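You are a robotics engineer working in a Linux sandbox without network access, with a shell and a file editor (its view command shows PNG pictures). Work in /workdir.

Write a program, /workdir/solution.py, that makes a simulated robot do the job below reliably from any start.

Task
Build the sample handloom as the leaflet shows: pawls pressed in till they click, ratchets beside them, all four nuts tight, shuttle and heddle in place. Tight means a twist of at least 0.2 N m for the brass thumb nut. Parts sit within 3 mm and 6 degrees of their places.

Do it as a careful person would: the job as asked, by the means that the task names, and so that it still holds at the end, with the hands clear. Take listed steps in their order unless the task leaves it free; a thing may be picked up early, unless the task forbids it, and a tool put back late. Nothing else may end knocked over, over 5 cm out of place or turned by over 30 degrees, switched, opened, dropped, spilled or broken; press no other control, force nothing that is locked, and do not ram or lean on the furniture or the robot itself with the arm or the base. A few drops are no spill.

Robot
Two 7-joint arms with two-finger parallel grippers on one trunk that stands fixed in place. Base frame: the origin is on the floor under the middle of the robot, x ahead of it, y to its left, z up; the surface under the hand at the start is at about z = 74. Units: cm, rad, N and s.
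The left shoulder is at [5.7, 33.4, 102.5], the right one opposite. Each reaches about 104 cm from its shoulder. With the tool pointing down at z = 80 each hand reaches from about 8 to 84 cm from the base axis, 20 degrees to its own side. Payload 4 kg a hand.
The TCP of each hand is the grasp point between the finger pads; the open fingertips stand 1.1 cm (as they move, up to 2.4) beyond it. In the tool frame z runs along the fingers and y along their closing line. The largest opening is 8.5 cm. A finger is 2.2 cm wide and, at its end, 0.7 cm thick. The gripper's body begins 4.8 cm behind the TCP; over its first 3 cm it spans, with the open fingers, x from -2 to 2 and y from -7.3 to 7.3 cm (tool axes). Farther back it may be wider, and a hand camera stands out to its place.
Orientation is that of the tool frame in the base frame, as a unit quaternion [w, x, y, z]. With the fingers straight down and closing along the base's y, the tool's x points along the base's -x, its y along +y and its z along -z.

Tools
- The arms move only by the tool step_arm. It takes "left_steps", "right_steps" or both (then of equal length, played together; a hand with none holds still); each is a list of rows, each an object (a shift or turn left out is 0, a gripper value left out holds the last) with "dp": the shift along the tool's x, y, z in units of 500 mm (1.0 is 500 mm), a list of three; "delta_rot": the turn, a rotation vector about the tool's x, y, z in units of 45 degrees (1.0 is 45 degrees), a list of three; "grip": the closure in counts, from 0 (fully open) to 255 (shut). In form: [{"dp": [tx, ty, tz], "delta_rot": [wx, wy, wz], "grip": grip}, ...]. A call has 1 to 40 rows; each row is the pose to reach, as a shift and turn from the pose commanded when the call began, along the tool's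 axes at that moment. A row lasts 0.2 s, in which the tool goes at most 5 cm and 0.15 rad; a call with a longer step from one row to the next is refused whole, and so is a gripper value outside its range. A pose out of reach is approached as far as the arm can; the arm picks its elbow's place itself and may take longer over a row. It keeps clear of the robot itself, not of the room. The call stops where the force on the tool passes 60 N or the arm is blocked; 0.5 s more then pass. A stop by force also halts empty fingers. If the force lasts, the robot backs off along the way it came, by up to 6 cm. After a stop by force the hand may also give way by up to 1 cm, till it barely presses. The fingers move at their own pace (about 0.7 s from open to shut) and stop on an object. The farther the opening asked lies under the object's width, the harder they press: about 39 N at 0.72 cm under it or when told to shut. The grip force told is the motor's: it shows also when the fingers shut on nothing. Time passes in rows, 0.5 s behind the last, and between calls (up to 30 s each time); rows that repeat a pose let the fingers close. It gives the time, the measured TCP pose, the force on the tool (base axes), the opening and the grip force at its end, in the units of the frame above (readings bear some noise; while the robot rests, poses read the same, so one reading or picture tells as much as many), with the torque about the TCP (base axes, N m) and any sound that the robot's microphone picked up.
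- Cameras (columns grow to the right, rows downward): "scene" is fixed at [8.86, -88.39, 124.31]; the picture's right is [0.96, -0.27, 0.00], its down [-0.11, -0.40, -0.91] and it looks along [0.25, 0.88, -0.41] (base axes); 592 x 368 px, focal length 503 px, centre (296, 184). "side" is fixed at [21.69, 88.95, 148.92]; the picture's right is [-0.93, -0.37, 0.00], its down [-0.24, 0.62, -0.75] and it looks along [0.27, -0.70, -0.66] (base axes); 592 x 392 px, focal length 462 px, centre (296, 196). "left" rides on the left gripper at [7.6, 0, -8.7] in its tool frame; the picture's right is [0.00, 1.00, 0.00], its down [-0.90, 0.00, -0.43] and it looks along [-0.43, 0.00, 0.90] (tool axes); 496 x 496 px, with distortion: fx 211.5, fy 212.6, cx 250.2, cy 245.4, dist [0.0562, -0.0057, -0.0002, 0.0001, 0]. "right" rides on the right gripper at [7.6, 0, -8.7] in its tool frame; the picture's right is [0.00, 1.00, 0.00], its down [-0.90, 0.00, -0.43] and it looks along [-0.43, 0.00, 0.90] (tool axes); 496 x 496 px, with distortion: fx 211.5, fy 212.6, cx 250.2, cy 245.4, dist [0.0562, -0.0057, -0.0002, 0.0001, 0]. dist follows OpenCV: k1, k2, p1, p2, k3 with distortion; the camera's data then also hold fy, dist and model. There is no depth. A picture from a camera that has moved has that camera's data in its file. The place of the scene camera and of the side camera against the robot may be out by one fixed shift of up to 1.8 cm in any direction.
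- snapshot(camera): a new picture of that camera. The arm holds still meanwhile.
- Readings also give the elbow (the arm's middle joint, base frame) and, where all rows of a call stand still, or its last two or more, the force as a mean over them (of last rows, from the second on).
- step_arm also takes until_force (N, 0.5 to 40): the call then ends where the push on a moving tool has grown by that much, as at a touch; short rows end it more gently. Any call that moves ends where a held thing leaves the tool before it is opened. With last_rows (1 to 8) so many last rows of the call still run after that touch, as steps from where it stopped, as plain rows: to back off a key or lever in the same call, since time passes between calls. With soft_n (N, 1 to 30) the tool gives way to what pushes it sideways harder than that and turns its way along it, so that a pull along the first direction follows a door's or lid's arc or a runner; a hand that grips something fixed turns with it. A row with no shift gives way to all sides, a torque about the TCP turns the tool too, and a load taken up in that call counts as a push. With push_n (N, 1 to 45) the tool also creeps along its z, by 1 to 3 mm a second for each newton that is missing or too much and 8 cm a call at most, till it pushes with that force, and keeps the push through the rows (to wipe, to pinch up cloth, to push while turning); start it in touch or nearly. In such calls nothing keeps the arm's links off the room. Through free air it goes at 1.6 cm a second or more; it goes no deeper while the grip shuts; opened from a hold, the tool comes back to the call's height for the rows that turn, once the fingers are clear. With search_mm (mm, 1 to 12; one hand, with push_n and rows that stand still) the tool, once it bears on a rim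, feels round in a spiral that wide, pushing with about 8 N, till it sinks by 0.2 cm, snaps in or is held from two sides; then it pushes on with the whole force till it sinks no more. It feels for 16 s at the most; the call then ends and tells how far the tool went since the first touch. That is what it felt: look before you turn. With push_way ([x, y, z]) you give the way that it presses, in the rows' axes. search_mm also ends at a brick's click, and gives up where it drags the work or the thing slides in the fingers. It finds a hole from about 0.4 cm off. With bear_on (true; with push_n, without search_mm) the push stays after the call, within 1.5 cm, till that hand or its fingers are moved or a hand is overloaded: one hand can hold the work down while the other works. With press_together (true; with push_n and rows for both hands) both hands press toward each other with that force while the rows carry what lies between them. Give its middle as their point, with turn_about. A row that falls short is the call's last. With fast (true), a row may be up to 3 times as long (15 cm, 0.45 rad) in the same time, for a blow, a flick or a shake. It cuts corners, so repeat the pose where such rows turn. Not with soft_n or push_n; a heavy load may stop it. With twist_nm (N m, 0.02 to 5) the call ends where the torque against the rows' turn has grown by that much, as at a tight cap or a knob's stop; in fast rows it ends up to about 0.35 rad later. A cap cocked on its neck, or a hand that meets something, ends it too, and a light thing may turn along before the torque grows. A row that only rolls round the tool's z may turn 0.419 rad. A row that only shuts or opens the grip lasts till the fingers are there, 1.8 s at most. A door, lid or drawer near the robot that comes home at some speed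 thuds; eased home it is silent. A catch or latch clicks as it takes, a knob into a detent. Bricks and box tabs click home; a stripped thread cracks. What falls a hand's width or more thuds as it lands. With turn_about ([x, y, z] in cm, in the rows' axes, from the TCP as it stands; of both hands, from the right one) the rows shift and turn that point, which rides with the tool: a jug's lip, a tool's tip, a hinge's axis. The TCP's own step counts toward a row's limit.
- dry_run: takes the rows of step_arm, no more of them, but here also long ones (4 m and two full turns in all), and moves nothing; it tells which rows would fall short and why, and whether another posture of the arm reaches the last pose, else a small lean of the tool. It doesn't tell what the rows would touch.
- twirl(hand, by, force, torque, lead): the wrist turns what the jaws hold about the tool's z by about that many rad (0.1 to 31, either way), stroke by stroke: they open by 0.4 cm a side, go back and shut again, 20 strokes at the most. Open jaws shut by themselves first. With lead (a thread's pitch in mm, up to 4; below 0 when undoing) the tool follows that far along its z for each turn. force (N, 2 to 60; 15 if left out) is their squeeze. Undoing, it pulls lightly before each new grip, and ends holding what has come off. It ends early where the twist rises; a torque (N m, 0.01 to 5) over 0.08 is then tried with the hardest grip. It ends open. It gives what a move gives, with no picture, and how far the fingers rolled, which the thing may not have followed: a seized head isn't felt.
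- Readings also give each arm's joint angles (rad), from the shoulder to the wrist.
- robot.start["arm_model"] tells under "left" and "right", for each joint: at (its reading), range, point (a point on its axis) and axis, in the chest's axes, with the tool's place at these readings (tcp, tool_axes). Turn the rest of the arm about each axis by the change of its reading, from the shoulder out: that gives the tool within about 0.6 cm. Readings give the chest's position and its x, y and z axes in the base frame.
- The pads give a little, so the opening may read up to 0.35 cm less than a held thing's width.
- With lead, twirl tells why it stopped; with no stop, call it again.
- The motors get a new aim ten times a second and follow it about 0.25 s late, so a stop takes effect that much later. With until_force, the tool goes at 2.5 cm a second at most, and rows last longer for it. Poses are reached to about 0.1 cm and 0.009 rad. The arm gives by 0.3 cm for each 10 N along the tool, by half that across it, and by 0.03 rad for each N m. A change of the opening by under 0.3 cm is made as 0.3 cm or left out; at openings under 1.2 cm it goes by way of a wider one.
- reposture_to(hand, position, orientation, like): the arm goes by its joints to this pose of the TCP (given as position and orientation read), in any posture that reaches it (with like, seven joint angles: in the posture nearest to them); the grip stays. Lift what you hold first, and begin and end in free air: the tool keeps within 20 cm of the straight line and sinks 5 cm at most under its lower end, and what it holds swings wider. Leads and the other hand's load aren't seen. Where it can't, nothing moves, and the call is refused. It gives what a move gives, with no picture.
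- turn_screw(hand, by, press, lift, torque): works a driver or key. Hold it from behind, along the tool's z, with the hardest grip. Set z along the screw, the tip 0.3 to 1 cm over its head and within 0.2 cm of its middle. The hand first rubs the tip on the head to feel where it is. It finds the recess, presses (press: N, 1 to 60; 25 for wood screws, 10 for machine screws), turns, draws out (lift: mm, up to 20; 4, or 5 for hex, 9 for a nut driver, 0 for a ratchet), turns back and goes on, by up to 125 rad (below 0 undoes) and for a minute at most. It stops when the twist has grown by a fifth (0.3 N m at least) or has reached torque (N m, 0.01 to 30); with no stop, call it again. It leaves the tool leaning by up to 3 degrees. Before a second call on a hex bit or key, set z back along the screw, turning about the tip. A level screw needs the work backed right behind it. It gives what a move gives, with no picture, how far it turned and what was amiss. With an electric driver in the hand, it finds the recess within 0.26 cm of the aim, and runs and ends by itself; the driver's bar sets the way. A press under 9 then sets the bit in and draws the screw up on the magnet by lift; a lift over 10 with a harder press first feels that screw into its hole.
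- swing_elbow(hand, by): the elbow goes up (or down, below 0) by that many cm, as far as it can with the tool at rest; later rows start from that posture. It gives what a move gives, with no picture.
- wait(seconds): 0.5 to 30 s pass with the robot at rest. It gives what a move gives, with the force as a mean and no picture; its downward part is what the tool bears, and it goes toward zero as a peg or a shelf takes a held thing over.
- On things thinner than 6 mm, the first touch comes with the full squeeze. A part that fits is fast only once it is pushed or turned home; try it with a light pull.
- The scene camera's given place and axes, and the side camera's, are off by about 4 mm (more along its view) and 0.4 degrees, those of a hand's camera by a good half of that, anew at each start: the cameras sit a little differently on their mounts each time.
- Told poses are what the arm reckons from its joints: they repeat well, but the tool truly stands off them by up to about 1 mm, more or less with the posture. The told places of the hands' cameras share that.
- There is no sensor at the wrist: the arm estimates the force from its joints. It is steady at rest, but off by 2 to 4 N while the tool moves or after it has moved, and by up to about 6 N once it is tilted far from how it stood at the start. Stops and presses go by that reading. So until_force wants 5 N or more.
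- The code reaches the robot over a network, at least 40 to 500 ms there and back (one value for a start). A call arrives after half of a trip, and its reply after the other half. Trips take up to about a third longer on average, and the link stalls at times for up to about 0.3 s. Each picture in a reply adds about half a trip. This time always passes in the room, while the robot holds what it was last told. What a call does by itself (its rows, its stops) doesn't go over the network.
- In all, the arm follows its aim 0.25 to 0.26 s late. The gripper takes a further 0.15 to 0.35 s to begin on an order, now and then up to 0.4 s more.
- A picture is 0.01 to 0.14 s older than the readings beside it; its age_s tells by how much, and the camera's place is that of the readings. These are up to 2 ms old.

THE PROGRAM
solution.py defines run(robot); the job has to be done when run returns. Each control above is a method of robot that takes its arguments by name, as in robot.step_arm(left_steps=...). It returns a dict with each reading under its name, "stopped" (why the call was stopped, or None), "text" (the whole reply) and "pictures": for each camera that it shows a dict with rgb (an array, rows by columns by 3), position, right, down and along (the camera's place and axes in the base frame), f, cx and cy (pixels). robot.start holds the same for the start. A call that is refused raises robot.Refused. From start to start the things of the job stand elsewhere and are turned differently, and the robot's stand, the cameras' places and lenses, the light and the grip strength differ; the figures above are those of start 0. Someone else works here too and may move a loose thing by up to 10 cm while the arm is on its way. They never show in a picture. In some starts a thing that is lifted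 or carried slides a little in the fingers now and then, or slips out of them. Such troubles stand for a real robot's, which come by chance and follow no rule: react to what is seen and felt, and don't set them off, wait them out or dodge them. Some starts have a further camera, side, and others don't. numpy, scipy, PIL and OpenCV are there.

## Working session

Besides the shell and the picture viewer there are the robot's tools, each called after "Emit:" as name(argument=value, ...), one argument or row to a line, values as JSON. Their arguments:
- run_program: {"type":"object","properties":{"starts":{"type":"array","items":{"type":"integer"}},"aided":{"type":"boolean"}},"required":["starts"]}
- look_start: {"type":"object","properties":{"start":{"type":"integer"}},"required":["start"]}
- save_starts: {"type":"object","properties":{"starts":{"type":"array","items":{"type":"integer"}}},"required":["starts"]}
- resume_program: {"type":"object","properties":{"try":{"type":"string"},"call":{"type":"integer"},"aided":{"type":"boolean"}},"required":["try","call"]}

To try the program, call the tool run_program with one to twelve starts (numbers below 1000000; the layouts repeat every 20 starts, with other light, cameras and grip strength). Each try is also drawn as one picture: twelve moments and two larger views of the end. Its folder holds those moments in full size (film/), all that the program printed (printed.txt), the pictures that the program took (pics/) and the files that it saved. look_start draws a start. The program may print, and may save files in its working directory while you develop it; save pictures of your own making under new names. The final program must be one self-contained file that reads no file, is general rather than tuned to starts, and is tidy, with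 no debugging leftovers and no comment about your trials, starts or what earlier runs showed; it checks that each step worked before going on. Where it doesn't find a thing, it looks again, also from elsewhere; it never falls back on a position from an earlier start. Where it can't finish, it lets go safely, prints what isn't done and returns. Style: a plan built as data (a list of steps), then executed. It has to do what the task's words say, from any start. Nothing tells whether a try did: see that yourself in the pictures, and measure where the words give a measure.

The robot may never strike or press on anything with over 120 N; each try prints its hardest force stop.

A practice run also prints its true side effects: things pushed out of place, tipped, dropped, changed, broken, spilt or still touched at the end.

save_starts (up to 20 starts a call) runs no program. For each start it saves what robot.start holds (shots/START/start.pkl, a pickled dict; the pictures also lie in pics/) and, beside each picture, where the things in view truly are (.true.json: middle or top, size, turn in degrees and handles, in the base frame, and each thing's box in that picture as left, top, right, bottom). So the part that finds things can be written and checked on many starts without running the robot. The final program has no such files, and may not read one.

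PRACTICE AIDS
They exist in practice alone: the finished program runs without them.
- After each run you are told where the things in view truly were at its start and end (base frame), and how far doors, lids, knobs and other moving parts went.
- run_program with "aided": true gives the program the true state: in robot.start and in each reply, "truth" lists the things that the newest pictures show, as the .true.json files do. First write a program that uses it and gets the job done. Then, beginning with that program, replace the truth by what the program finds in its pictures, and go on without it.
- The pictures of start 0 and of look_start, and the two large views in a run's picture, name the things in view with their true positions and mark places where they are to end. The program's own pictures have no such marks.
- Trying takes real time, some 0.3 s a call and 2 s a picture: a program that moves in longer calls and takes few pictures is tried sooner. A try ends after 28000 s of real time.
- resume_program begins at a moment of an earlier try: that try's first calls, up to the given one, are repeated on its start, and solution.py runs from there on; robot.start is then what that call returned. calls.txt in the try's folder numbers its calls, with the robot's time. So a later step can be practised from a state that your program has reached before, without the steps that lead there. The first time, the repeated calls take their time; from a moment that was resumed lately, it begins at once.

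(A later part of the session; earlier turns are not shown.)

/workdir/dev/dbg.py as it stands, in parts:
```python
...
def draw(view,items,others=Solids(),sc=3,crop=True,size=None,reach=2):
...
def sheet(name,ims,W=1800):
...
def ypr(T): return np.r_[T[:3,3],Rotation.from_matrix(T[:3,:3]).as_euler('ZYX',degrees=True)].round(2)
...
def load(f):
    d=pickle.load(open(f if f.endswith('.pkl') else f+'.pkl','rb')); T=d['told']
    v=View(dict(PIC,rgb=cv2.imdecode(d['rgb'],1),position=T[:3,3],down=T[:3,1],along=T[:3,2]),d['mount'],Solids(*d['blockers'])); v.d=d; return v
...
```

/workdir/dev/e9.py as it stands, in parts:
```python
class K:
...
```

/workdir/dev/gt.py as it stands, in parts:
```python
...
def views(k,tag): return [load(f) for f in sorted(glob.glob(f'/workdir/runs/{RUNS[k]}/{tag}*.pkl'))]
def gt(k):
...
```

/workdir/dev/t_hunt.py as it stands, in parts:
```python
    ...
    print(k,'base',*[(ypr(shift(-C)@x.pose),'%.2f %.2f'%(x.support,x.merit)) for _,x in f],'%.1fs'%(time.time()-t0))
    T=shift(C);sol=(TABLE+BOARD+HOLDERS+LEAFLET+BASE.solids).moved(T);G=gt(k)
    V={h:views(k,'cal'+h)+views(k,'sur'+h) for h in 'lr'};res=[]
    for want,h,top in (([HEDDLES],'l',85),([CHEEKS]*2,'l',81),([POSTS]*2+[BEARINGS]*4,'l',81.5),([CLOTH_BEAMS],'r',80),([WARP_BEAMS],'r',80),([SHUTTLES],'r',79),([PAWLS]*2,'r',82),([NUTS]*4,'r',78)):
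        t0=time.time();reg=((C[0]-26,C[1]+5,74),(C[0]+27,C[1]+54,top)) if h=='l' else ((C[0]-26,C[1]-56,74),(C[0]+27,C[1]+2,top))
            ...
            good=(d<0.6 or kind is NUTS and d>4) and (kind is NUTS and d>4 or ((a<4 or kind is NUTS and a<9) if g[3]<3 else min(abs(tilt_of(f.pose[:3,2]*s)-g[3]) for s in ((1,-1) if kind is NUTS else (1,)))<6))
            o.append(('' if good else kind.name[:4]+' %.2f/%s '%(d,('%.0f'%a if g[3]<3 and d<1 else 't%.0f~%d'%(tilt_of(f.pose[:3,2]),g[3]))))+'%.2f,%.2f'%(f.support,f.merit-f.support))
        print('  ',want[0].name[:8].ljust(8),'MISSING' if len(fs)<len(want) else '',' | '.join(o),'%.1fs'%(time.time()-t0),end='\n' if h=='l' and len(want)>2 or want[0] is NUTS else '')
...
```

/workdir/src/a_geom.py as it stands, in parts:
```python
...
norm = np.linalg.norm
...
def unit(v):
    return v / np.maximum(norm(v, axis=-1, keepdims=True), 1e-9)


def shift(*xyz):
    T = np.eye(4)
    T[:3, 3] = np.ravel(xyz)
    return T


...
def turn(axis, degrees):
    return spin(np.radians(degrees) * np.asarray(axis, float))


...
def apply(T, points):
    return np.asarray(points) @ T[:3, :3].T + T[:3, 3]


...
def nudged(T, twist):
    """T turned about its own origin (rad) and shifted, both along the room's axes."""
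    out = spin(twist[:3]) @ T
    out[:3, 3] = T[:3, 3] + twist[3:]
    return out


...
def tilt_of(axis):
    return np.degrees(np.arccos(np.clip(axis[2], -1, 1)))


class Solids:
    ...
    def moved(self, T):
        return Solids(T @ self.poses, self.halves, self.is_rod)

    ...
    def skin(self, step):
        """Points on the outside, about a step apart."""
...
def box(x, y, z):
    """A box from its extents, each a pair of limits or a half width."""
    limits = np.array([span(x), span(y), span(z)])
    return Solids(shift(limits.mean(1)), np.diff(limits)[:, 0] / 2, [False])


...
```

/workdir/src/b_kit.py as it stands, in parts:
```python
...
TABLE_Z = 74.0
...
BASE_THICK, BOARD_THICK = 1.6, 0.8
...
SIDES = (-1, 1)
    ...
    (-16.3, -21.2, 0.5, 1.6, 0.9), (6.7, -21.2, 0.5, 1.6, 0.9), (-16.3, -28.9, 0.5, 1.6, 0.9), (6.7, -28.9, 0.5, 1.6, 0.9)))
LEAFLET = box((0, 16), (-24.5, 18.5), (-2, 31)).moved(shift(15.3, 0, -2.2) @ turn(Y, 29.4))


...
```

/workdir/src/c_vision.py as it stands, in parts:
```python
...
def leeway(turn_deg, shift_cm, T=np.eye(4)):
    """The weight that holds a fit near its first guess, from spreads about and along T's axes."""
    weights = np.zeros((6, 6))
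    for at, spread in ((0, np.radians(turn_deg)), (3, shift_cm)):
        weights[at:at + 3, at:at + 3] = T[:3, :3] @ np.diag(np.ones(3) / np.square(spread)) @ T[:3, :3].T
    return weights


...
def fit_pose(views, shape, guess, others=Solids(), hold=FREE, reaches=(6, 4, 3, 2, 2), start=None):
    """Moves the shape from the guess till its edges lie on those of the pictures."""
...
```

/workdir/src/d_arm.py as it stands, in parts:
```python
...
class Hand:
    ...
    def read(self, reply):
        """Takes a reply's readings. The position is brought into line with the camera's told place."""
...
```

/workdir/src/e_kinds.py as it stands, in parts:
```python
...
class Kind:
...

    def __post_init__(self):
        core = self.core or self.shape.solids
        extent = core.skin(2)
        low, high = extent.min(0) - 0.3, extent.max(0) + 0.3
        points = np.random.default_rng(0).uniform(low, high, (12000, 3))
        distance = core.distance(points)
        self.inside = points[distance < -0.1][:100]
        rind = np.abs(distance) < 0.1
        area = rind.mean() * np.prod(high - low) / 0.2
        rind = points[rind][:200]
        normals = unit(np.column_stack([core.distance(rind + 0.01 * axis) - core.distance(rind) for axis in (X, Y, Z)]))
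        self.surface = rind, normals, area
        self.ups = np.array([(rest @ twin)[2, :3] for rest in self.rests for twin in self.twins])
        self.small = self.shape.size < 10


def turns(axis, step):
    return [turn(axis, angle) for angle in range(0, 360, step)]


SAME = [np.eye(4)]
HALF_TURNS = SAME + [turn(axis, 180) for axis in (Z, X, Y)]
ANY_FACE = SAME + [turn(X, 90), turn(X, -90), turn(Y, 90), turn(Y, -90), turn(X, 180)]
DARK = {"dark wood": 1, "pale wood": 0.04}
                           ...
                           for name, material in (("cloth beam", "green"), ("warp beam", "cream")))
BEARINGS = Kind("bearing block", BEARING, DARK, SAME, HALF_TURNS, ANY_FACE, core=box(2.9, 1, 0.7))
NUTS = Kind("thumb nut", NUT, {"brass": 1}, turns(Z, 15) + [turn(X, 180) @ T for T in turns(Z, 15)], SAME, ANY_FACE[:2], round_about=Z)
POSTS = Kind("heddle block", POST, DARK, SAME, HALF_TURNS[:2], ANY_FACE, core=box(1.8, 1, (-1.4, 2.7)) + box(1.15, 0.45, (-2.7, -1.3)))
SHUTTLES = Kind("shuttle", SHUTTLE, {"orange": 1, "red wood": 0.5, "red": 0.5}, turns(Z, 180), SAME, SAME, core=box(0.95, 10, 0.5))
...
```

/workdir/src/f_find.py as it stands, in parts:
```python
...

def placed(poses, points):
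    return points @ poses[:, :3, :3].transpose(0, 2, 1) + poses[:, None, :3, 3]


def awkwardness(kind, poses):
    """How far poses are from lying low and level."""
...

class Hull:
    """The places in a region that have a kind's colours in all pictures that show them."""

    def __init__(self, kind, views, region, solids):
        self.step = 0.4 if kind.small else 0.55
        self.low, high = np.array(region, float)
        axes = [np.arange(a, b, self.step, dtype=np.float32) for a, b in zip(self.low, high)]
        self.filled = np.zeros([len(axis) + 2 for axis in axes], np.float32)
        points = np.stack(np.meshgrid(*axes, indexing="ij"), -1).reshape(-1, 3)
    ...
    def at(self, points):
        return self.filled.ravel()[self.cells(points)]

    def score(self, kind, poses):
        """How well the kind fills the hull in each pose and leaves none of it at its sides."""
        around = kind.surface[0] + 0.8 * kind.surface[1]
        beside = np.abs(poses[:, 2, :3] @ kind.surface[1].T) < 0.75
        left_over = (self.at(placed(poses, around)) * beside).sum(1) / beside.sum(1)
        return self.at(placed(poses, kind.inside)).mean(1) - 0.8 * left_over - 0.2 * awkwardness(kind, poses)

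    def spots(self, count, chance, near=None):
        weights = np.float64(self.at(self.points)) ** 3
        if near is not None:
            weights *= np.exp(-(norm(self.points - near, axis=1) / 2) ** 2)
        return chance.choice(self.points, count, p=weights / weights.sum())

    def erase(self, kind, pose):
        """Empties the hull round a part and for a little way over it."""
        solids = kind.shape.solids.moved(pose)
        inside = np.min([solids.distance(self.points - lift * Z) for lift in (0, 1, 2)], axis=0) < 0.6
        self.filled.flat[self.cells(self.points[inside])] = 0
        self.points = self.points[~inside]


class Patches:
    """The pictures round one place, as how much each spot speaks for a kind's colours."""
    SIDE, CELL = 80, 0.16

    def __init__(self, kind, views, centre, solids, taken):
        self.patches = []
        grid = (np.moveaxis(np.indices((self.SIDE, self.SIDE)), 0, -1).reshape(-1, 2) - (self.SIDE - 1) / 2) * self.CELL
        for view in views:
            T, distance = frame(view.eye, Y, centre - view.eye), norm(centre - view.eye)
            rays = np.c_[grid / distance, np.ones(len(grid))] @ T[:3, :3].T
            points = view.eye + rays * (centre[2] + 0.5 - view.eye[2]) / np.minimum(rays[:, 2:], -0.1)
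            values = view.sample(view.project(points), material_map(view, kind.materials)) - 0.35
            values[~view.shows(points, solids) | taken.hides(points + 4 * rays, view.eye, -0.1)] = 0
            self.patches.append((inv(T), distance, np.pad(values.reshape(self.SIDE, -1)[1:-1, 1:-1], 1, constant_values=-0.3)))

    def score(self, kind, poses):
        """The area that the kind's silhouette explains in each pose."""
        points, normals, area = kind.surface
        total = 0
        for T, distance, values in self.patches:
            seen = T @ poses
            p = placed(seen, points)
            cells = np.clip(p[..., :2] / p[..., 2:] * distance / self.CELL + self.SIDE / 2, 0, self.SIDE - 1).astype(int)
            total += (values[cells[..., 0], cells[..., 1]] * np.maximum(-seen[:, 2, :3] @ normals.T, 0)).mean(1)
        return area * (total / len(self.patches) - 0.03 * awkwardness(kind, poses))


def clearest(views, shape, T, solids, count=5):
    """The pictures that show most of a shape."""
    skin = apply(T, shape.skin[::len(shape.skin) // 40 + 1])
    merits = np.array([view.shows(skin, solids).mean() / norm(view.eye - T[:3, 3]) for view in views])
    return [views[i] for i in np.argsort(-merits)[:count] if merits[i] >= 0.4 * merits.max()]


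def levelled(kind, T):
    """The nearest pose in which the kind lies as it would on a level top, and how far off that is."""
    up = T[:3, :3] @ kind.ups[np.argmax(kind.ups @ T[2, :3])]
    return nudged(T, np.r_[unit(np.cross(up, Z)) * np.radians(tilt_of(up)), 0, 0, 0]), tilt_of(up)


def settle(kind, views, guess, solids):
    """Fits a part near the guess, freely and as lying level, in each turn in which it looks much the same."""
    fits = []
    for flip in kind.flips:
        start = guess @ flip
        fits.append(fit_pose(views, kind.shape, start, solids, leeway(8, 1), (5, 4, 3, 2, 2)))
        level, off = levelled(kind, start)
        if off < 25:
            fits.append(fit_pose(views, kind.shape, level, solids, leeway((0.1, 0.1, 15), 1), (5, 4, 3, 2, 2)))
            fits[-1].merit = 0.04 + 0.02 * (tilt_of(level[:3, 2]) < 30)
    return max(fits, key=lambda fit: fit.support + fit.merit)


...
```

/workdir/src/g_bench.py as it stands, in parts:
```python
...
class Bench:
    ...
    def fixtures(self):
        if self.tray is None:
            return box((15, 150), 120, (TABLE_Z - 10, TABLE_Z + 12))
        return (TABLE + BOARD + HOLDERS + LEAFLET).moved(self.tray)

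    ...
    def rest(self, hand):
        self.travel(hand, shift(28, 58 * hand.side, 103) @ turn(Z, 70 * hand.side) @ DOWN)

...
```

View /workdir/v/a.png

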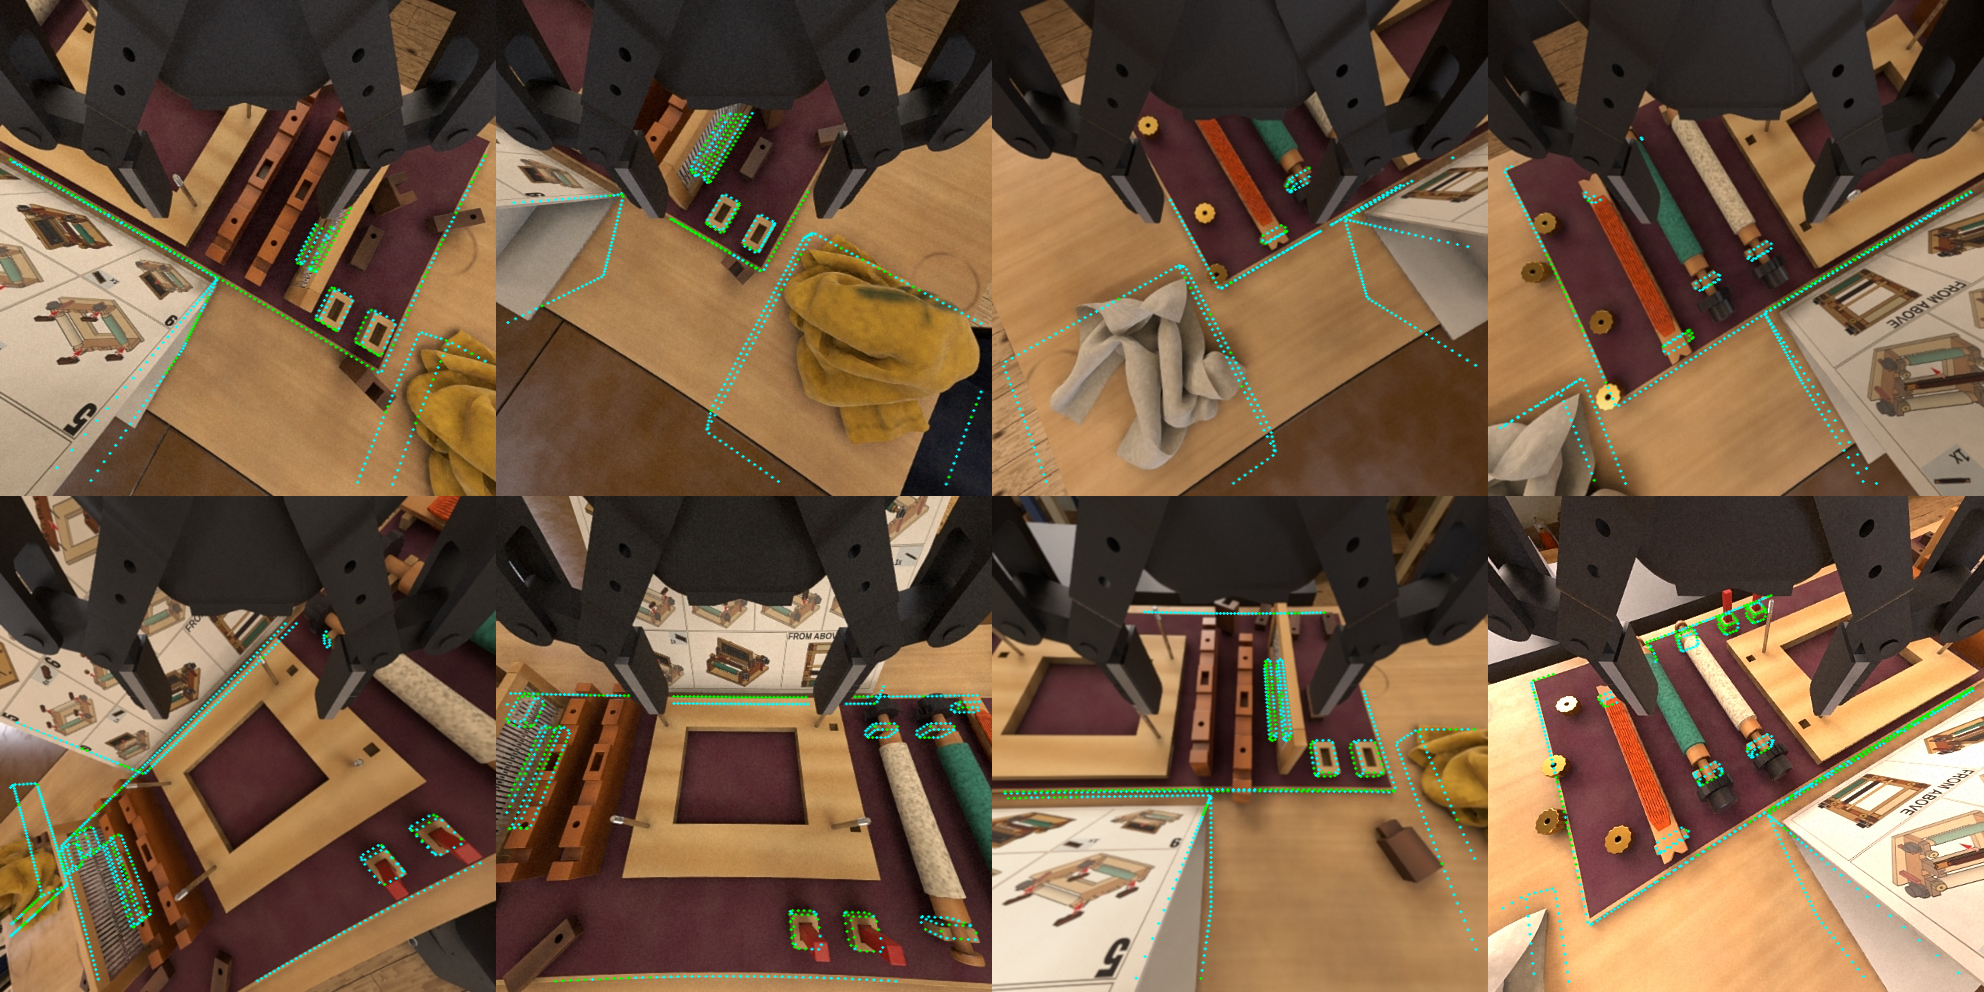

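```bash
cd /workdir && python3 - <<'E'
s=open('src/b_kit.py').read()
s=s.replace("turn(Y, 29.4))\n","turn(Y, 29.4)) + box((24, 48), (-24.5, 18.5), (-3, 10))\nRAGS = box((8, 29), (46, 68), (-3, 0.6)) + box((10, 29), (-49.5, -68), (-3, 0))\n")
open('src/b_kit.py','w').write(s)
s=open('src/g_bench.py').read()
s=s.replace("HOLDERS + LEAFLET)","HOLDERS + LEAFLET + RAGS)")
open('src/g_bench.py','w').write(s)
s=open('src/f_find.py').read()
a=s.index('def placed(');b=s.index('class Hull:')
s=s[:a]+'''def placed(poses, points):
    return points @ poses[:, :3, :3].transpose(0, 2, 1) + poses[:, None, :3, 3]


'''+s[b:]
a=s.index('    def score(self, kind, poses):\n        """How well the kind fills');b=s.index('    def erase')
s=s[:a]+'''    def score(self, kind, poses):
        """How well the kind fills the hull in each pose, lying low, and leaves none of it at its sides."""
        inside = placed(poses, kind.inside)
        beside = np.abs(poses[:, 2, :3] @ kind.outward.T) < 0.7
        left_over = (self.at(placed(poses, kind.around)) * beside).sum(1) / beside.sum(1)
        raised = np.clip(inside[..., 2].min(1) - TABLE_Z - BOARD_THICK - 0.3, 0, 1.5)
        return self.at(inside).mean(1) - 0.8 * left_over - 0.1 * kind.small * raised

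    def best_pose(self, kind, rest, chance, near=None):
        """The best score and level pose, from random tries that are improved round by round."""
        weights = np.float64(self.at(self.points)) ** 3
        if near is not None:
            weights *= np.exp(-(norm(self.points - near, axis=1) / 2) ** 2)
        count, size = 1000 if near is not None else 3000, kind.shape.size
        poses = np.tile(rest, (count, 1, 1))
        poses[:, :3, :3] = Rotation.from_euler("z", chance.uniform(0, 7, (count, 1))).as_matrix() @ rest[:3, :3]
        poses[:, :3, 3] = (chance.choice(self.points, count, p=weights / weights.sum())
                           - np.einsum("nij,nj->ni", poses[:, :3, :3], chance.choice(kind.inside, count)))
        for keep, spread in zip((50, 30, 20, 10, 6, 3, 2), np.geomspace(0.3 * size + 0.3, 0.2, 7)):
            scores = self.score(kind, poses).reshape(count, -1)
            best = np.argsort(-scores.max(1))[:keep]
            poses = np.repeat(poses.reshape(count, -1, 4, 4)[best, scores.argmax(1)[best]], 400 // keep, axis=0)
            steps = chance.normal(0, spread, (len(poses), 4)) * chance.random((len(poses), 4)) ** 2
            steps[::400 // keep], count = 0, keep
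            poses[:, :3, :3] = Rotation.from_euler("z", 1.5 * steps[:, 3:] / size).as_matrix() @ poses[:, :3, :3]
            poses[:, :3, 3] += steps[:, :3]
        scores = self.score(kind, poses)
        return scores.max(), poses[scores.argmax()]

'''+s[b:]
a=s.index('class Patches');b=s.index('def clearest')
s=s[:a]+s[b:]
a=s.index('def settle');
s=s[:a]+'''def settle(kind, views, guesses, solids, chance, filling):
    """The best fit from several guesses, their look-alike turns, and jolts of the best so far while it is poor."""
    fits = []

    def attempt(guess, hold=leeway(10, 1), reaches=(6, 4, 3, 2)):
        fit = fit_pose(views, kind.shape, guess, solids, hold, reaches)
        fit.merit = fit.support + 0.4 * filling(fit.pose) + 0.02 * (tilt_of(fit.pose[:3, 2]) < 30)
        fits.append(fit)
        return fit

    def best():
        return max(fits, key=lambda fit: fit.merit)

    for guess in guesses:
        attempt(guess, leeway((2, 2, 15), 1))
    for _ in range(3):
        for flip in kind.flips:
            attempt(best().pose @ flip)
        if best().support > 0.66:
            break
        for _ in range(10 if kind.small else 3):
            jolt = chance.normal(0, (0.9, 0.9, 0.5, 0.25, 0.25, 0.4)) / ((kind.shape.size,) * 3 + (1,) * 3)
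            attempt(nudged(best().pose, jolt))
    level, off = levelled(kind, best().pose)
    if off < 12:
        attempt(level, leeway((0.1, 0.1, 15), 1), (4, 3, 2, 2)).merit += 0.03
    return best()


def hunt(wanted, views, region, solids):
    """Finds parts of one colour in a region, given as its lowest and highest corner. Wanted lists their kinds."""
    hull, chance = Hull(wanted[0], views, region, solids), np.random.default_rng(len(views))
    wanted, found = list(wanted), []
    for _ in range(len(wanted) + 4):
        if not wanted or len(hull.points) < 20:
            break
        score, pose = hull.best_pose(wanted[0], wanted[0].rests[0], chance)
        if score < 0.03:
            break
        kind, near = wanted[0], solids.near(pose[:3, 3], 30)
        best, options = clearest(views, kind.shape, pose, near), []
        for kind in dict.fromkeys(wanted):
            guesses = [hull.best_pose(kind, rest, chance, pose[:3, 3]) for rest in kind.rests] if kind.small else [(score, pose)]
            guesses = [guess for value, guess in guesses if value > 0.5 * score]
            guesses += [shift(0, 0, TABLE_Z + 0.5 - apply(T, kind.shape.skin)[:, 2].min()) @ T for T in guesses]
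            if guesses:
                fit = settle(kind, best, guesses, near, chance, lambda T: hull.score(kind, T[None])[0])
                options.append((kind, fit))
                if DEBUG: print('    ', kind.name, ypr(pose), '%.2f ->' % score, ypr(fit.pose), '%.2f %.2f' % (fit.merit, fit.support), fit.count)
        kind, fit = max(options, key=lambda option: option[1].merit, default=(kind, None))
        if fit is not None and fit.support > 0.42 and fit.merit > fit.support + 0.04:
            wanted.remove(kind)
            found.append((kind, fit))
            pose = fit.pose
            solids = solids + kind.shape.solids.moved(pose)
        hull.erase(kind, pose)
    return found
DEBUG=False
'''
open('src/f_find.py','w').write(s)
s=open('src/e_kinds.py').read()
a=s.index('    def __post_init__');b=s.index('def turns')
s=s[:a]+'''    def __post_init__(self):
        core = self.core or self.shape.solids
        points = np.random.default_rng(0).uniform(self.shape.skin.min(0) - 1.2, self.shape.skin.max(0) + 1.2, (9000, 3))
        distance = core.distance(points)
        self.inside, self.around = points[distance < -0.1][:100], points[(distance > 0.45) & (distance < 1.1)][:160]
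        self.outward = unit(np.column_stack([core.distance(self.around + 0.1 * axis) - core.distance(self.around)
                                             for axis in (X, Y, Z)]))
        self.ups = np.array([(rest @ twin)[2, :3] for rest in self.rests for twin in self.twins])
        self.small = self.shape.size < 10


'''+s[b:]
s=s.replace(', core=box(2.9, 1, 0.7))',')').replace('HALF_TURNS[:2], ANY_FACE, core=box(1.8, 1, (-1.4, 2.7)) + box(1.15, 0.45, (-2.7, -1.3)))','HALF_TURNS, ANY_FACE)')
open('src/e_kinds.py','w').write(s)
E
sed -i 's/LEAFLET+BASE/LEAFLET+RAGS+BASE/; s/(\[POSTS\]\*2+\[BEARINGS\]\*4/([BEARINGS]*4+[POSTS]*2/; s/f.merit-f.support/(f.merit-f.support)\/.4/' dev/t_hunt.py;  OMP_NUM_THREADS=1 python3 dev/t_hunt.py
```

```text
0 base (array([-0.35,  0.03,  0.38, -0.22,  0.02,  0.05]), '0.81 1.18') 0.9s
   heddle    0.72,0.53 4.5s   cheek     0.82,0.74 | 0.80,0.74 1.1s   bearing   0.69,0.77 | hedd 1.41/t90~90 0.60,0.73 | 0.76,0.75 | 0.77,0.71 | 0.83,0.63 | 0.77,0.51 24.0s
   cloth be  clot 0.70/0 0.59,1.07 1.7s   warp bea  0.76,0.96 0.5s   shuttle   0.66,0.93 0.7s   pawl      0.73,0.82 | 0.71,0.74 0.7s   thumb nu  0.72,0.69 | 0.72,0.58 | 0.75,0.50 | 0.76,0.50 1.0s
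3 base (array([ 0.17,  0.45, -0.1 , -0.02, -0.21,  0.24]), '0.84 1.19') 0.7s
   heddle    0.61,0.50 3.9s   cheek     0.68,0.71 | 0.77,0.71 0.9s   bearing   0.63,0.96 | 0.65,0.89 | bear 0.17/7 0.68,0.77 | bear 0.20/5 0.68,0.71 | 0.64,0.59 | 0.72,0.67 11.7s
   cloth be  0.67,1.06 1.1s   warp bea  0.72,1.03 0.5s   shuttle   0.60,1.01 0.7s   pawl      0.68,0.79 | 0.68,0.69 0.9s   thumb nu  thum 0.16/t0~10 0.67,0.88 | 0.65,0.71 | 0.70,0.67 | thum 0.57/t27~90 0.50,0.43 1.8s
4 base (array([-0.09,  0.18,  0.16,  0.27, -0.24,  0.13]), '0.82 1.20') 0.7s
   heddle   MISSING  4.8s   cheek     0.82,0.70 | 0.82,0.63 1.0s   bearing   0.80,0.78 | 0.77,0.80 | bear 6.27/t23~0 0.47,0.46 | 0.74,0.66 | 0.74,0.64 | 0.74,0.68 25.1s
   cloth be  0.71,1.06 1.6s   warp bea  0.72,1.02 0.9s   shuttle   0.61,0.97 0.7s   pawl      0.73,0.78 | pawl 0.09/7 0.64,0.73 1.6s   thumb nu  0.67,0.80 | 0.64,0.68 | 0.63,0.52 | 0.71,0.49 2.0s
10 base (array([-0.25, -0.18,  0.35,  0.14, -0.02, -0.14]), '0.83 1.19') 0.8s
   heddle    0.77,0.50 3.1s   cheek     0.77,0.74 | 0.78,0.66 0.9s   bearing   0.80,0.99 | 0.76,0.94 | 0.79,0.80 | 0.76,0.80 | 0.75,0.70 | 0.69,0.62 10.9s
   cloth be  0.77,1.06 1.2s   warp bea  0.74,1.03 0.5s   shuttle   0.71,0.93 0.3s   pawl      0.78,0.78 | pawl 0.18/4 0.72,0.75 0.6s   thumb nu  0.82,0.88 | 0.81,0.84 | 0.79,0.79 | 0.71,0.67 1.4s
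15 base (array([-0.31,  0.16, -0.54, -0.02,  0.1 ,  0.11]), '0.80 1.13') 0.7s
   heddle    0.77,0.51 2.0s   cheek     0.84,0.81 | 0.84,0.79 0.9s   bearing   0.79,0.95 | 0.78,0.92 | 0.80,0.88 | 0.76,0.87 | 0.77,0.64 | 0.86,0.64 10.6s
   cloth be  0.75,1.04 1.1s   warp bea  0.76,1.04 0.5s   shuttle   0.61,0.96 0.7s   pawl      pawl 0.19/8 0.73,0.73 | 0.80,0.69 0.6s   thumb nu  0.72,0.85 | 0.75,0.85 | 0.75,0.75 | 0.69,0.79 0.9s
17 base (array([ 0.24, -0.01, -0.15,  0.11, -0.07,  0.09]), '0.88 1.24') 0.7s
   heddle    0.76,0.51 1.9s   cheek     0.83,0.80 | 0.85,0.77 0.9s   bearing   0.80,0.91 | 0.84,0.93 | 0.79,0.86 | 0.77,0.73 | 0.78,0.64 | 0.78,0.61 10.7s
   cloth be  0.76,1.07 1.2s   warp bea  0.75,1.05 0.4s   shuttle   0.65,0.98 0.7s   pawl      0.75,0.77 | 0.71,0.68 0.6s   thumb nu  0.70,0.87 | 0.74,0.76 | 0.72,0.63 | thum 0.48/t76~90 0.65,0.71 1.8s
19 base (array([-0.05,  0.16, -0.02, -0.22,  0.09,  0.04]), '0.82 1.19') 0.7s
   heddle   MISSING  5.1s   cheek     0.82,0.74 | 0.81,0.63 1.3s   bearing  MISSING bear 0.46/t0~37 0.50,0.79 | 0.74,0.59 | 0.80,0.70 | 0.85,0.67 | 0.62,0.50 31.5s
   cloth be  0.73,1.05 1.4s   warp bea  0.66,1.03 1.2s   shuttle   0.60,0.97 0.8s   pawl      0.65,0.75 | pawl 0.14/9 0.61,0.67 1.7s   thumb nu  0.69,0.76 | 0.64,0.68 | 0.72,0.62 | 0.74,0.45 1.8s
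```

```bash
cd /workdir && OMP_NUM_THREADS=1 python3 dev/t_hunt.py 19 v | grep -E "^ +(heddle|bearing).* \[" | cut -c1-140 | head -30; cat > /tmp/a.py <<'E'
exec(open('/workdir/dev/dbg.py').read());exec(open('/workdir/dev/gt.py').read())
k=19;res=pickle.load(open(f'/tmp/hunt{k}.pkl','rb'));K={x.name:x for x in (HEDDLES,CHEEKS,BEARINGS,POSTS)}
ims=[draw(v,[(K[n].shape,T) for n,T,h in res if n in ('bearing block','heddle block')],sc=1,crop=False)[130:] for v in views(k,'surl')+views(k,'call')[:1]]
sheet('a',ims,2000)
E
python3 /tmp/a.py
```

```text
     heddle [  18.69   12.63   78.38 -179.54    0.      0.  ] 0.57 -> [ 19.36  12.78  79.32 179.93   0.    -0.  ] 0.34 0.10 917
     heddle [  18.69   34.64   78.38 -179.96    0.      0.  ] 0.56 -> [  19.29   34.63   79.02 -179.62    3.25    0.26] 0.43 0.22 713
     heddle [20.51 12.67 80.08  1.75  0.    0.  ] 0.47 -> [20.45 12.62 78.59  0.25  7.78 -0.53] 0.46 0.28 861
     heddle [ 20.44  34.52  77.46 179.44   0.     0.  ] 0.47 -> [  20.52   34.54   78.65 -179.56   -7.18    0.93] 0.50 0.30 956
     heddle [22.48 12.45 81.36  3.45  0.    0.  ] 0.46 -> [21.86 12.04 80.76 -0.38  9.73  0.2 ] 0.44 0.34 428
   heddle   MISSING  4.9s     cheek [ 44.6   14.84  77.14 179.86   0.     0.  ] 0.65 -> [ 44.43  14.92  77.4  179.9    0.01  -0.02] 1.12 0.8
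     heddle block [ 38.71  40.82  74.52 -12.93   0.     0.  ] 0.70 -> [ 38.75  40.84  74.37  77.8    5.72 103.51] 0.62 0.42 365
     bearing block [ 19.37   5.06  74.5  -94.3    0.     0.  ] 0.66 -> [19.33  5.33 74.25 92.95  3.23 34.98] 0.53 0.30 313
     heddle block [ 19.37   5.06  74.5  -94.3    0.     0.  ] 0.66 -> [ 20.2    4.34  75.82 -92.65   2.53 -29.72] 0.49 0.28 406
     bearing block [19.27 11.81 74.45 92.96  0.    0.  ] 0.68 -> [ 19.6   11.81  74.96 -89.67   0.    -0.01] 0.54 0.24 475
     heddle block [19.27 11.81 74.45 92.96  0.    0.  ] 0.68 -> [ 19.16  11.41  74.35 -17.47  17.01 118.08] 0.39 0.26 435
     bearing block [ 19.27  18.45  74.38 -92.16   0.     0.  ] 0.68 -> [19.85 17.92 75.17 90.22  0.37 28.93] 0.58 0.34 413
     heddle block [ 19.27  18.45  74.38 -92.16   0.     0.  ] 0.68 -> [20.23 16.82 75.83 87.73 -2.73 28.92] 0.47 0.27 500
     bearing block [ 19.29  24.93  74.43 -93.48   0.     0.  ] 0.65 -> [19.67 25.35 75.13 87.87 -3.95  7.61] 0.53 0.27 459
     heddle block [ 19.29  24.93  74.43 -93.48   0.     0.  ] 0.65 -> [ 19.27  24.68  75.5  120.91  75.65  38.99] 0.39 0.21 537
     bearing block [39.69 31.7  75.32 87.17  0.    0.  ] 0.62 -> [ 39.64  31.28  75.56 -92.02   1.37   3.27] 0.97 0.74 441
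     heddle block [39.69 31.7  75.32 87.17  0.    0.  ] 0.62 -> [ 39.65  32.31  76.47 -92.04   4.47   3.41] 0.53 0.34 463
     bearing block [27.02 13.3  75.21 34.92  0.    0.  ] 0.59 -> [26.89 13.03 75.56 30.59 -0.01  0.  ] 1.08 0.80 437
     heddle block [27.02 13.3  75.21 34.92  0.    0.  ] 0.59 -> [ 27.64  13.43  75.71 -47.18 -89.98  78.82] 0.53 0.34 475
     bearing block [ 19.34  31.26  74.43 -93.99   0.     0.  ] 0.59 -> [ 19.85  31.21  75.18 -89.53  -0.    -0.01] 0.55 0.30 441
     heddle block [ 19.34  31.26  74.43 -93.99   0.     0.  ] 0.59 -> [ 19.65  30.54  76.01 -82.49 -75.71 -18.16] 0.41 0.27 482
     bearing block [30.76 31.56 75.2  28.52  0.    0.  ] 0.59 -> [  30.75   31.29   75.54 -150.6     0.01   -0.  ] 1.11 0.85 454
     heddle block [30.76 31.56 75.2  28.52  0.    0.  ] 0.59 -> [  31.84   31.86   76.4  -151.71    0.     -0.01] 0.56 0.35 446
     heddle block [  60.11   37.03   76.05 -127.94    0.      0.  ] 0.47 -> [ 60.72  37.44  75.26 -54.23  -0.02 -90.02] 0.82 0.62 559
```

View /workdir/v/a.png

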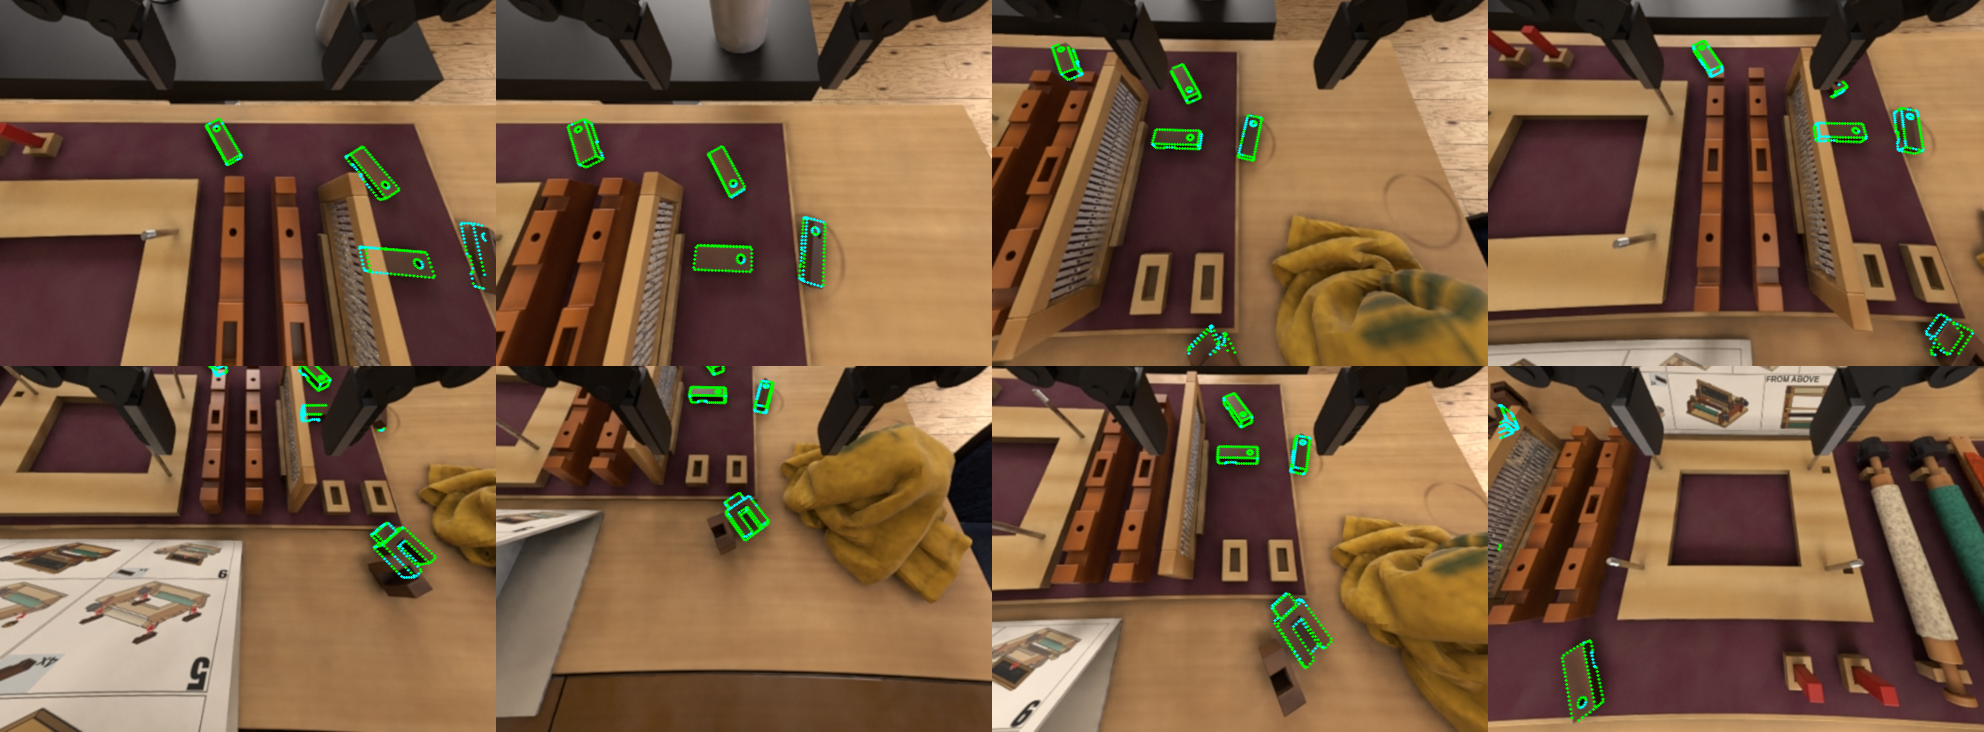

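```bash
cd /workdir && python3 - <<'E'
s=open('src/f_find.py').read()
a=s.index('def settle');
s=s[:a]+'''def settle(kind, views, guesses, solids, filling=lambda T: 0):
    """The best fit from several guesses, their look-alike turns, and jolts of the best so far while it is poor."""
    fits = []

    def attempt(guess, hold=leeway(10, 1), reaches=(6, 4, 3, 2)):
        fit = fit_pose(views, kind.shape, guess, solids, hold, reaches)
        fit.merit = fit.support + 0.4 * filling(fit.pose) + 0.02 * (tilt_of(fit.pose[:3, 2]) < 30)
        fits.append(fit)
        return fit

    def best():
        return max(fits, key=lambda fit: fit.merit)

    for guess in guesses:
        attempt(guess, leeway((2, 2, 15), 1))
    jolts = [shift(0.7 * s * axis) for axis in (X, Y, Z) for s in SIDES]
    jolts += [turn(axis, 28 * s) for axis in (X, Y, Z) for s in SIDES if kind.small]
    for _ in range(4):
        before = best()
        for flip in kind.flips:
            attempt(before.pose @ flip)
        if best().support > 0.68:
            break
        middle = best().pose
        for jolt in jolts:
            attempt(middle @ jolt)
        if best().merit < before.merit + 0.025:
            break
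    level, off = levelled(kind, best().pose)
    if off < 12:
        attempt(level, leeway((0.1, 0.1, 15), 1), (4, 3, 2, 2)).merit += 0.03
    return best()


def hunt(wanted, views, region, solids):
    """Finds parts of one colour in a region, given as its lowest and highest corner. Wanted lists their kinds."""
    hull, chance = Hull(wanted[0], views, region, solids), np.random.default_rng(len(views))
    wanted, found = list(wanted), []
    for _ in range(len(wanted) + 4):
        if not wanted or len(hull.points) < 20:
            break
        kinds = list(dict.fromkeys(wanted))
        score, pose, kind = max(((*hull.best_pose(kind, kind.rests[0], chance), kind) for kind in kinds), key=lambda o: o[0])
        if score < 0.03:
            break
        near = solids.near(pose[:3, 3], 30)
        clear, options = clearest(views, kind.shape, pose, near), []
        for other in [kind] + [other for other in kinds if other is not kind]:
            rated = [hull.best_pose(other, rest, chance, pose[:3, 3]) for rest in other.rests] if other.small else [(score, pose)]
            guesses = [T for value, T in rated if value > max(value for value, _ in rated) - 0.3]
            guesses += [shift(0, 0, TABLE_Z + 0.5 - apply(T, other.shape.skin)[:, 2].min()) @ T for T in guesses]
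            options.append((other, settle(other, clear, guesses, near, lambda T: hull.score(other, T[None])[0])))
            if DEBUG: fit = options[-1][1]; print('    ', other.name, ypr(pose), '%.2f ->' % score, ypr(fit.pose), '%.2f %.2f' % (fit.merit, fit.support), fit.count)
            if options[-1][1].support > 0.6:
                break
        other, fit = max(options, key=lambda option: option[1].merit)
        if fit.support > 0.42 and fit.merit > fit.support + 0.04:
            kind, pose = other, fit.pose
            wanted.remove(kind)
            found.append((kind, fit))
            solids = solids + kind.shape.solids.moved(pose)
        hull.erase(kind, pose)
    return found
DEBUG=False
'''
open('src/f_find.py','w').write(s)
s=open('src/e_kinds.py').read()
s=s.replace('POST, DARK, SAME, HALF_TURNS, ANY_FACE)','POST, DARK, SAME, [shift(0, 0, 0.65) @ T @ shift(0, 0, -0.65) for T in HALF_TURNS], ANY_FACE)')
open('src/e_kinds.py','w').write(s)
E
sed -i 's/C\[0\]-26/C[0]-23/g' dev/t_hunt.py;  OMP_NUM_THREADS=1 python3 dev/t_hunt.py
```

```text
0 base (array([-0.35,  0.03,  0.38, -0.22,  0.02,  0.05]), '0.81 1.18') 0.8s
   heddle    0.73,0.52 3.4s   cheek     0.82,0.74 | 0.80,0.71 1.1s   bearing   0.69,0.76 | 0.75,0.75 | 0.77,0.74 | 0.77,0.71 | 0.83,0.63 | 0.77,0.52 6.8s
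   cloth be  0.75,1.05 1.5s   warp bea  0.76,0.97 0.5s   shuttle   0.66,0.90 0.6s   pawl      0.73,0.83 | 0.71,0.78 0.7s   thumb nu  0.73,0.68 | 0.72,0.62 | 0.75,0.51 | 0.77,0.47 1.1s
3 base (array([ 0.17,  0.45, -0.1 , -0.02, -0.21,  0.24]), '0.84 1.19') 0.8s
   heddle    0.57,0.52 2.8s   cheek     0.68,0.73 | 0.77,0.71 1.0s   bearing   0.63,0.96 | 0.65,0.89 | bear 0.17/7 0.68,0.78 | bear 0.20/6 0.68,0.71 | 0.64,0.59 | 0.72,0.67 7.3s
   cloth be  0.67,1.06 1.5s   warp bea  0.72,1.03 0.5s   shuttle   0.60,0.99 0.6s   pawl      0.69,0.78 | 0.69,0.69 0.7s   thumb nu  thum 0.16/t0~10 0.66,0.87 | 0.65,0.76 | 0.70,0.66 | 0.51,0.57 2.1s
4 base (array([-0.09,  0.18,  0.16,  0.27, -0.24,  0.13]), '0.82 1.20') 0.8s
   heddle    0.77,0.50 4.4s   cheek     0.82,0.70 | 0.84,0.69 1.1s   bearing   0.80,0.78 | 0.78,0.78 | 0.77,0.69 | 0.81,0.68 | 0.75,0.67 | 0.77,0.59 5.3s
   cloth be  0.72,1.06 1.6s   warp bea  0.72,1.03 0.9s   shuttle   0.61,0.96 0.6s   pawl      0.72,0.80 | pawl 0.09/9 0.64,0.72 1.3s   thumb nu  0.68,0.79 | 0.64,0.69 | 0.61,0.60 | 0.70,0.49 1.9s
10 base (array([-0.25, -0.18,  0.35,  0.14, -0.02, -0.14]), '0.83 1.19') 0.8s
   heddle    0.75,0.49 2.1s   cheek     0.77,0.73 | 0.78,0.66 1.0s   bearing   0.80,1.00 | 0.76,0.93 | 0.79,0.81 | 0.76,0.80 | 0.75,0.68 | 0.70,0.61 5.2s
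   cloth be  0.78,1.06 1.3s   warp bea  0.72,1.04 0.5s   shuttle   0.71,0.94 0.3s   pawl      0.78,0.80 | 0.72,0.74 0.7s   thumb nu  0.82,0.88 | 0.81,0.86 | 0.79,0.76 | thum 0.39/t0~53 0.52,0.72 1.4s
15 base (array([-0.31,  0.16, -0.54, -0.02,  0.1 ,  0.11]), '0.80 1.13') 0.8s
   heddle    0.77,0.50 2.5s   cheek     0.84,0.81 | 0.84,0.77 1.0s   bearing   0.79,0.96 | 0.78,0.92 | 0.80,0.89 | 0.76,0.88 | 0.86,0.66 | 0.77,0.66 5.0s
   cloth be  0.76,1.04 1.3s   warp bea  0.76,1.04 0.6s   shuttle   shut 0.22/5 0.63,0.92 0.6s   pawl      pawl 0.21/5 0.73,0.73 | 0.79,0.68 0.6s   thumb nu  0.72,0.76 | 0.72,0.83 | 0.75,0.72 | 0.76,0.84 1.1s
17 base (array([ 0.24, -0.01, -0.15,  0.11, -0.07,  0.09]), '0.88 1.24') 0.8s
   heddle    0.76,0.51 2.1s   cheek     0.83,0.78 | 0.85,0.77 1.0s   bearing   0.80,0.92 | 0.84,0.91 | 0.79,0.86 | 0.77,0.73 | 0.78,0.64 | 0.78,0.59 4.9s
   cloth be  0.76,1.08 1.3s   warp bea  0.75,1.05 0.5s   shuttle   0.65,0.97 0.6s   pawl      0.75,0.80 | 0.71,0.67 0.7s   thumb nu  0.70,0.87 | 0.75,0.76 | 0.70,0.64 | thum 0.33/t80~90 0.64,0.72 1.7s
19 base (array([-0.05,  0.16, -0.02, -0.22,  0.09,  0.04]), '0.82 1.19') 0.8s
   heddle    0.72,0.47 3.6s   cheek     0.82,0.75 | 0.82,0.68 1.2s   bearing   0.75,0.65 | 0.82,0.76 | 0.65,0.60 | 0.86,0.67 | 0.79,0.69 | 0.74,0.58 8.3s
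   cloth be  0.73,1.03 1.6s   warp bea  0.67,1.02 1.3s   shuttle   0.60,0.96 0.6s   pawl      0.65,0.76 | pawl 0.13/8 0.60,0.68 1.2s   thumb nu  0.69,0.75 | 0.66,0.65 | 0.62,0.67 | 0.73,0.46 2.0s
```

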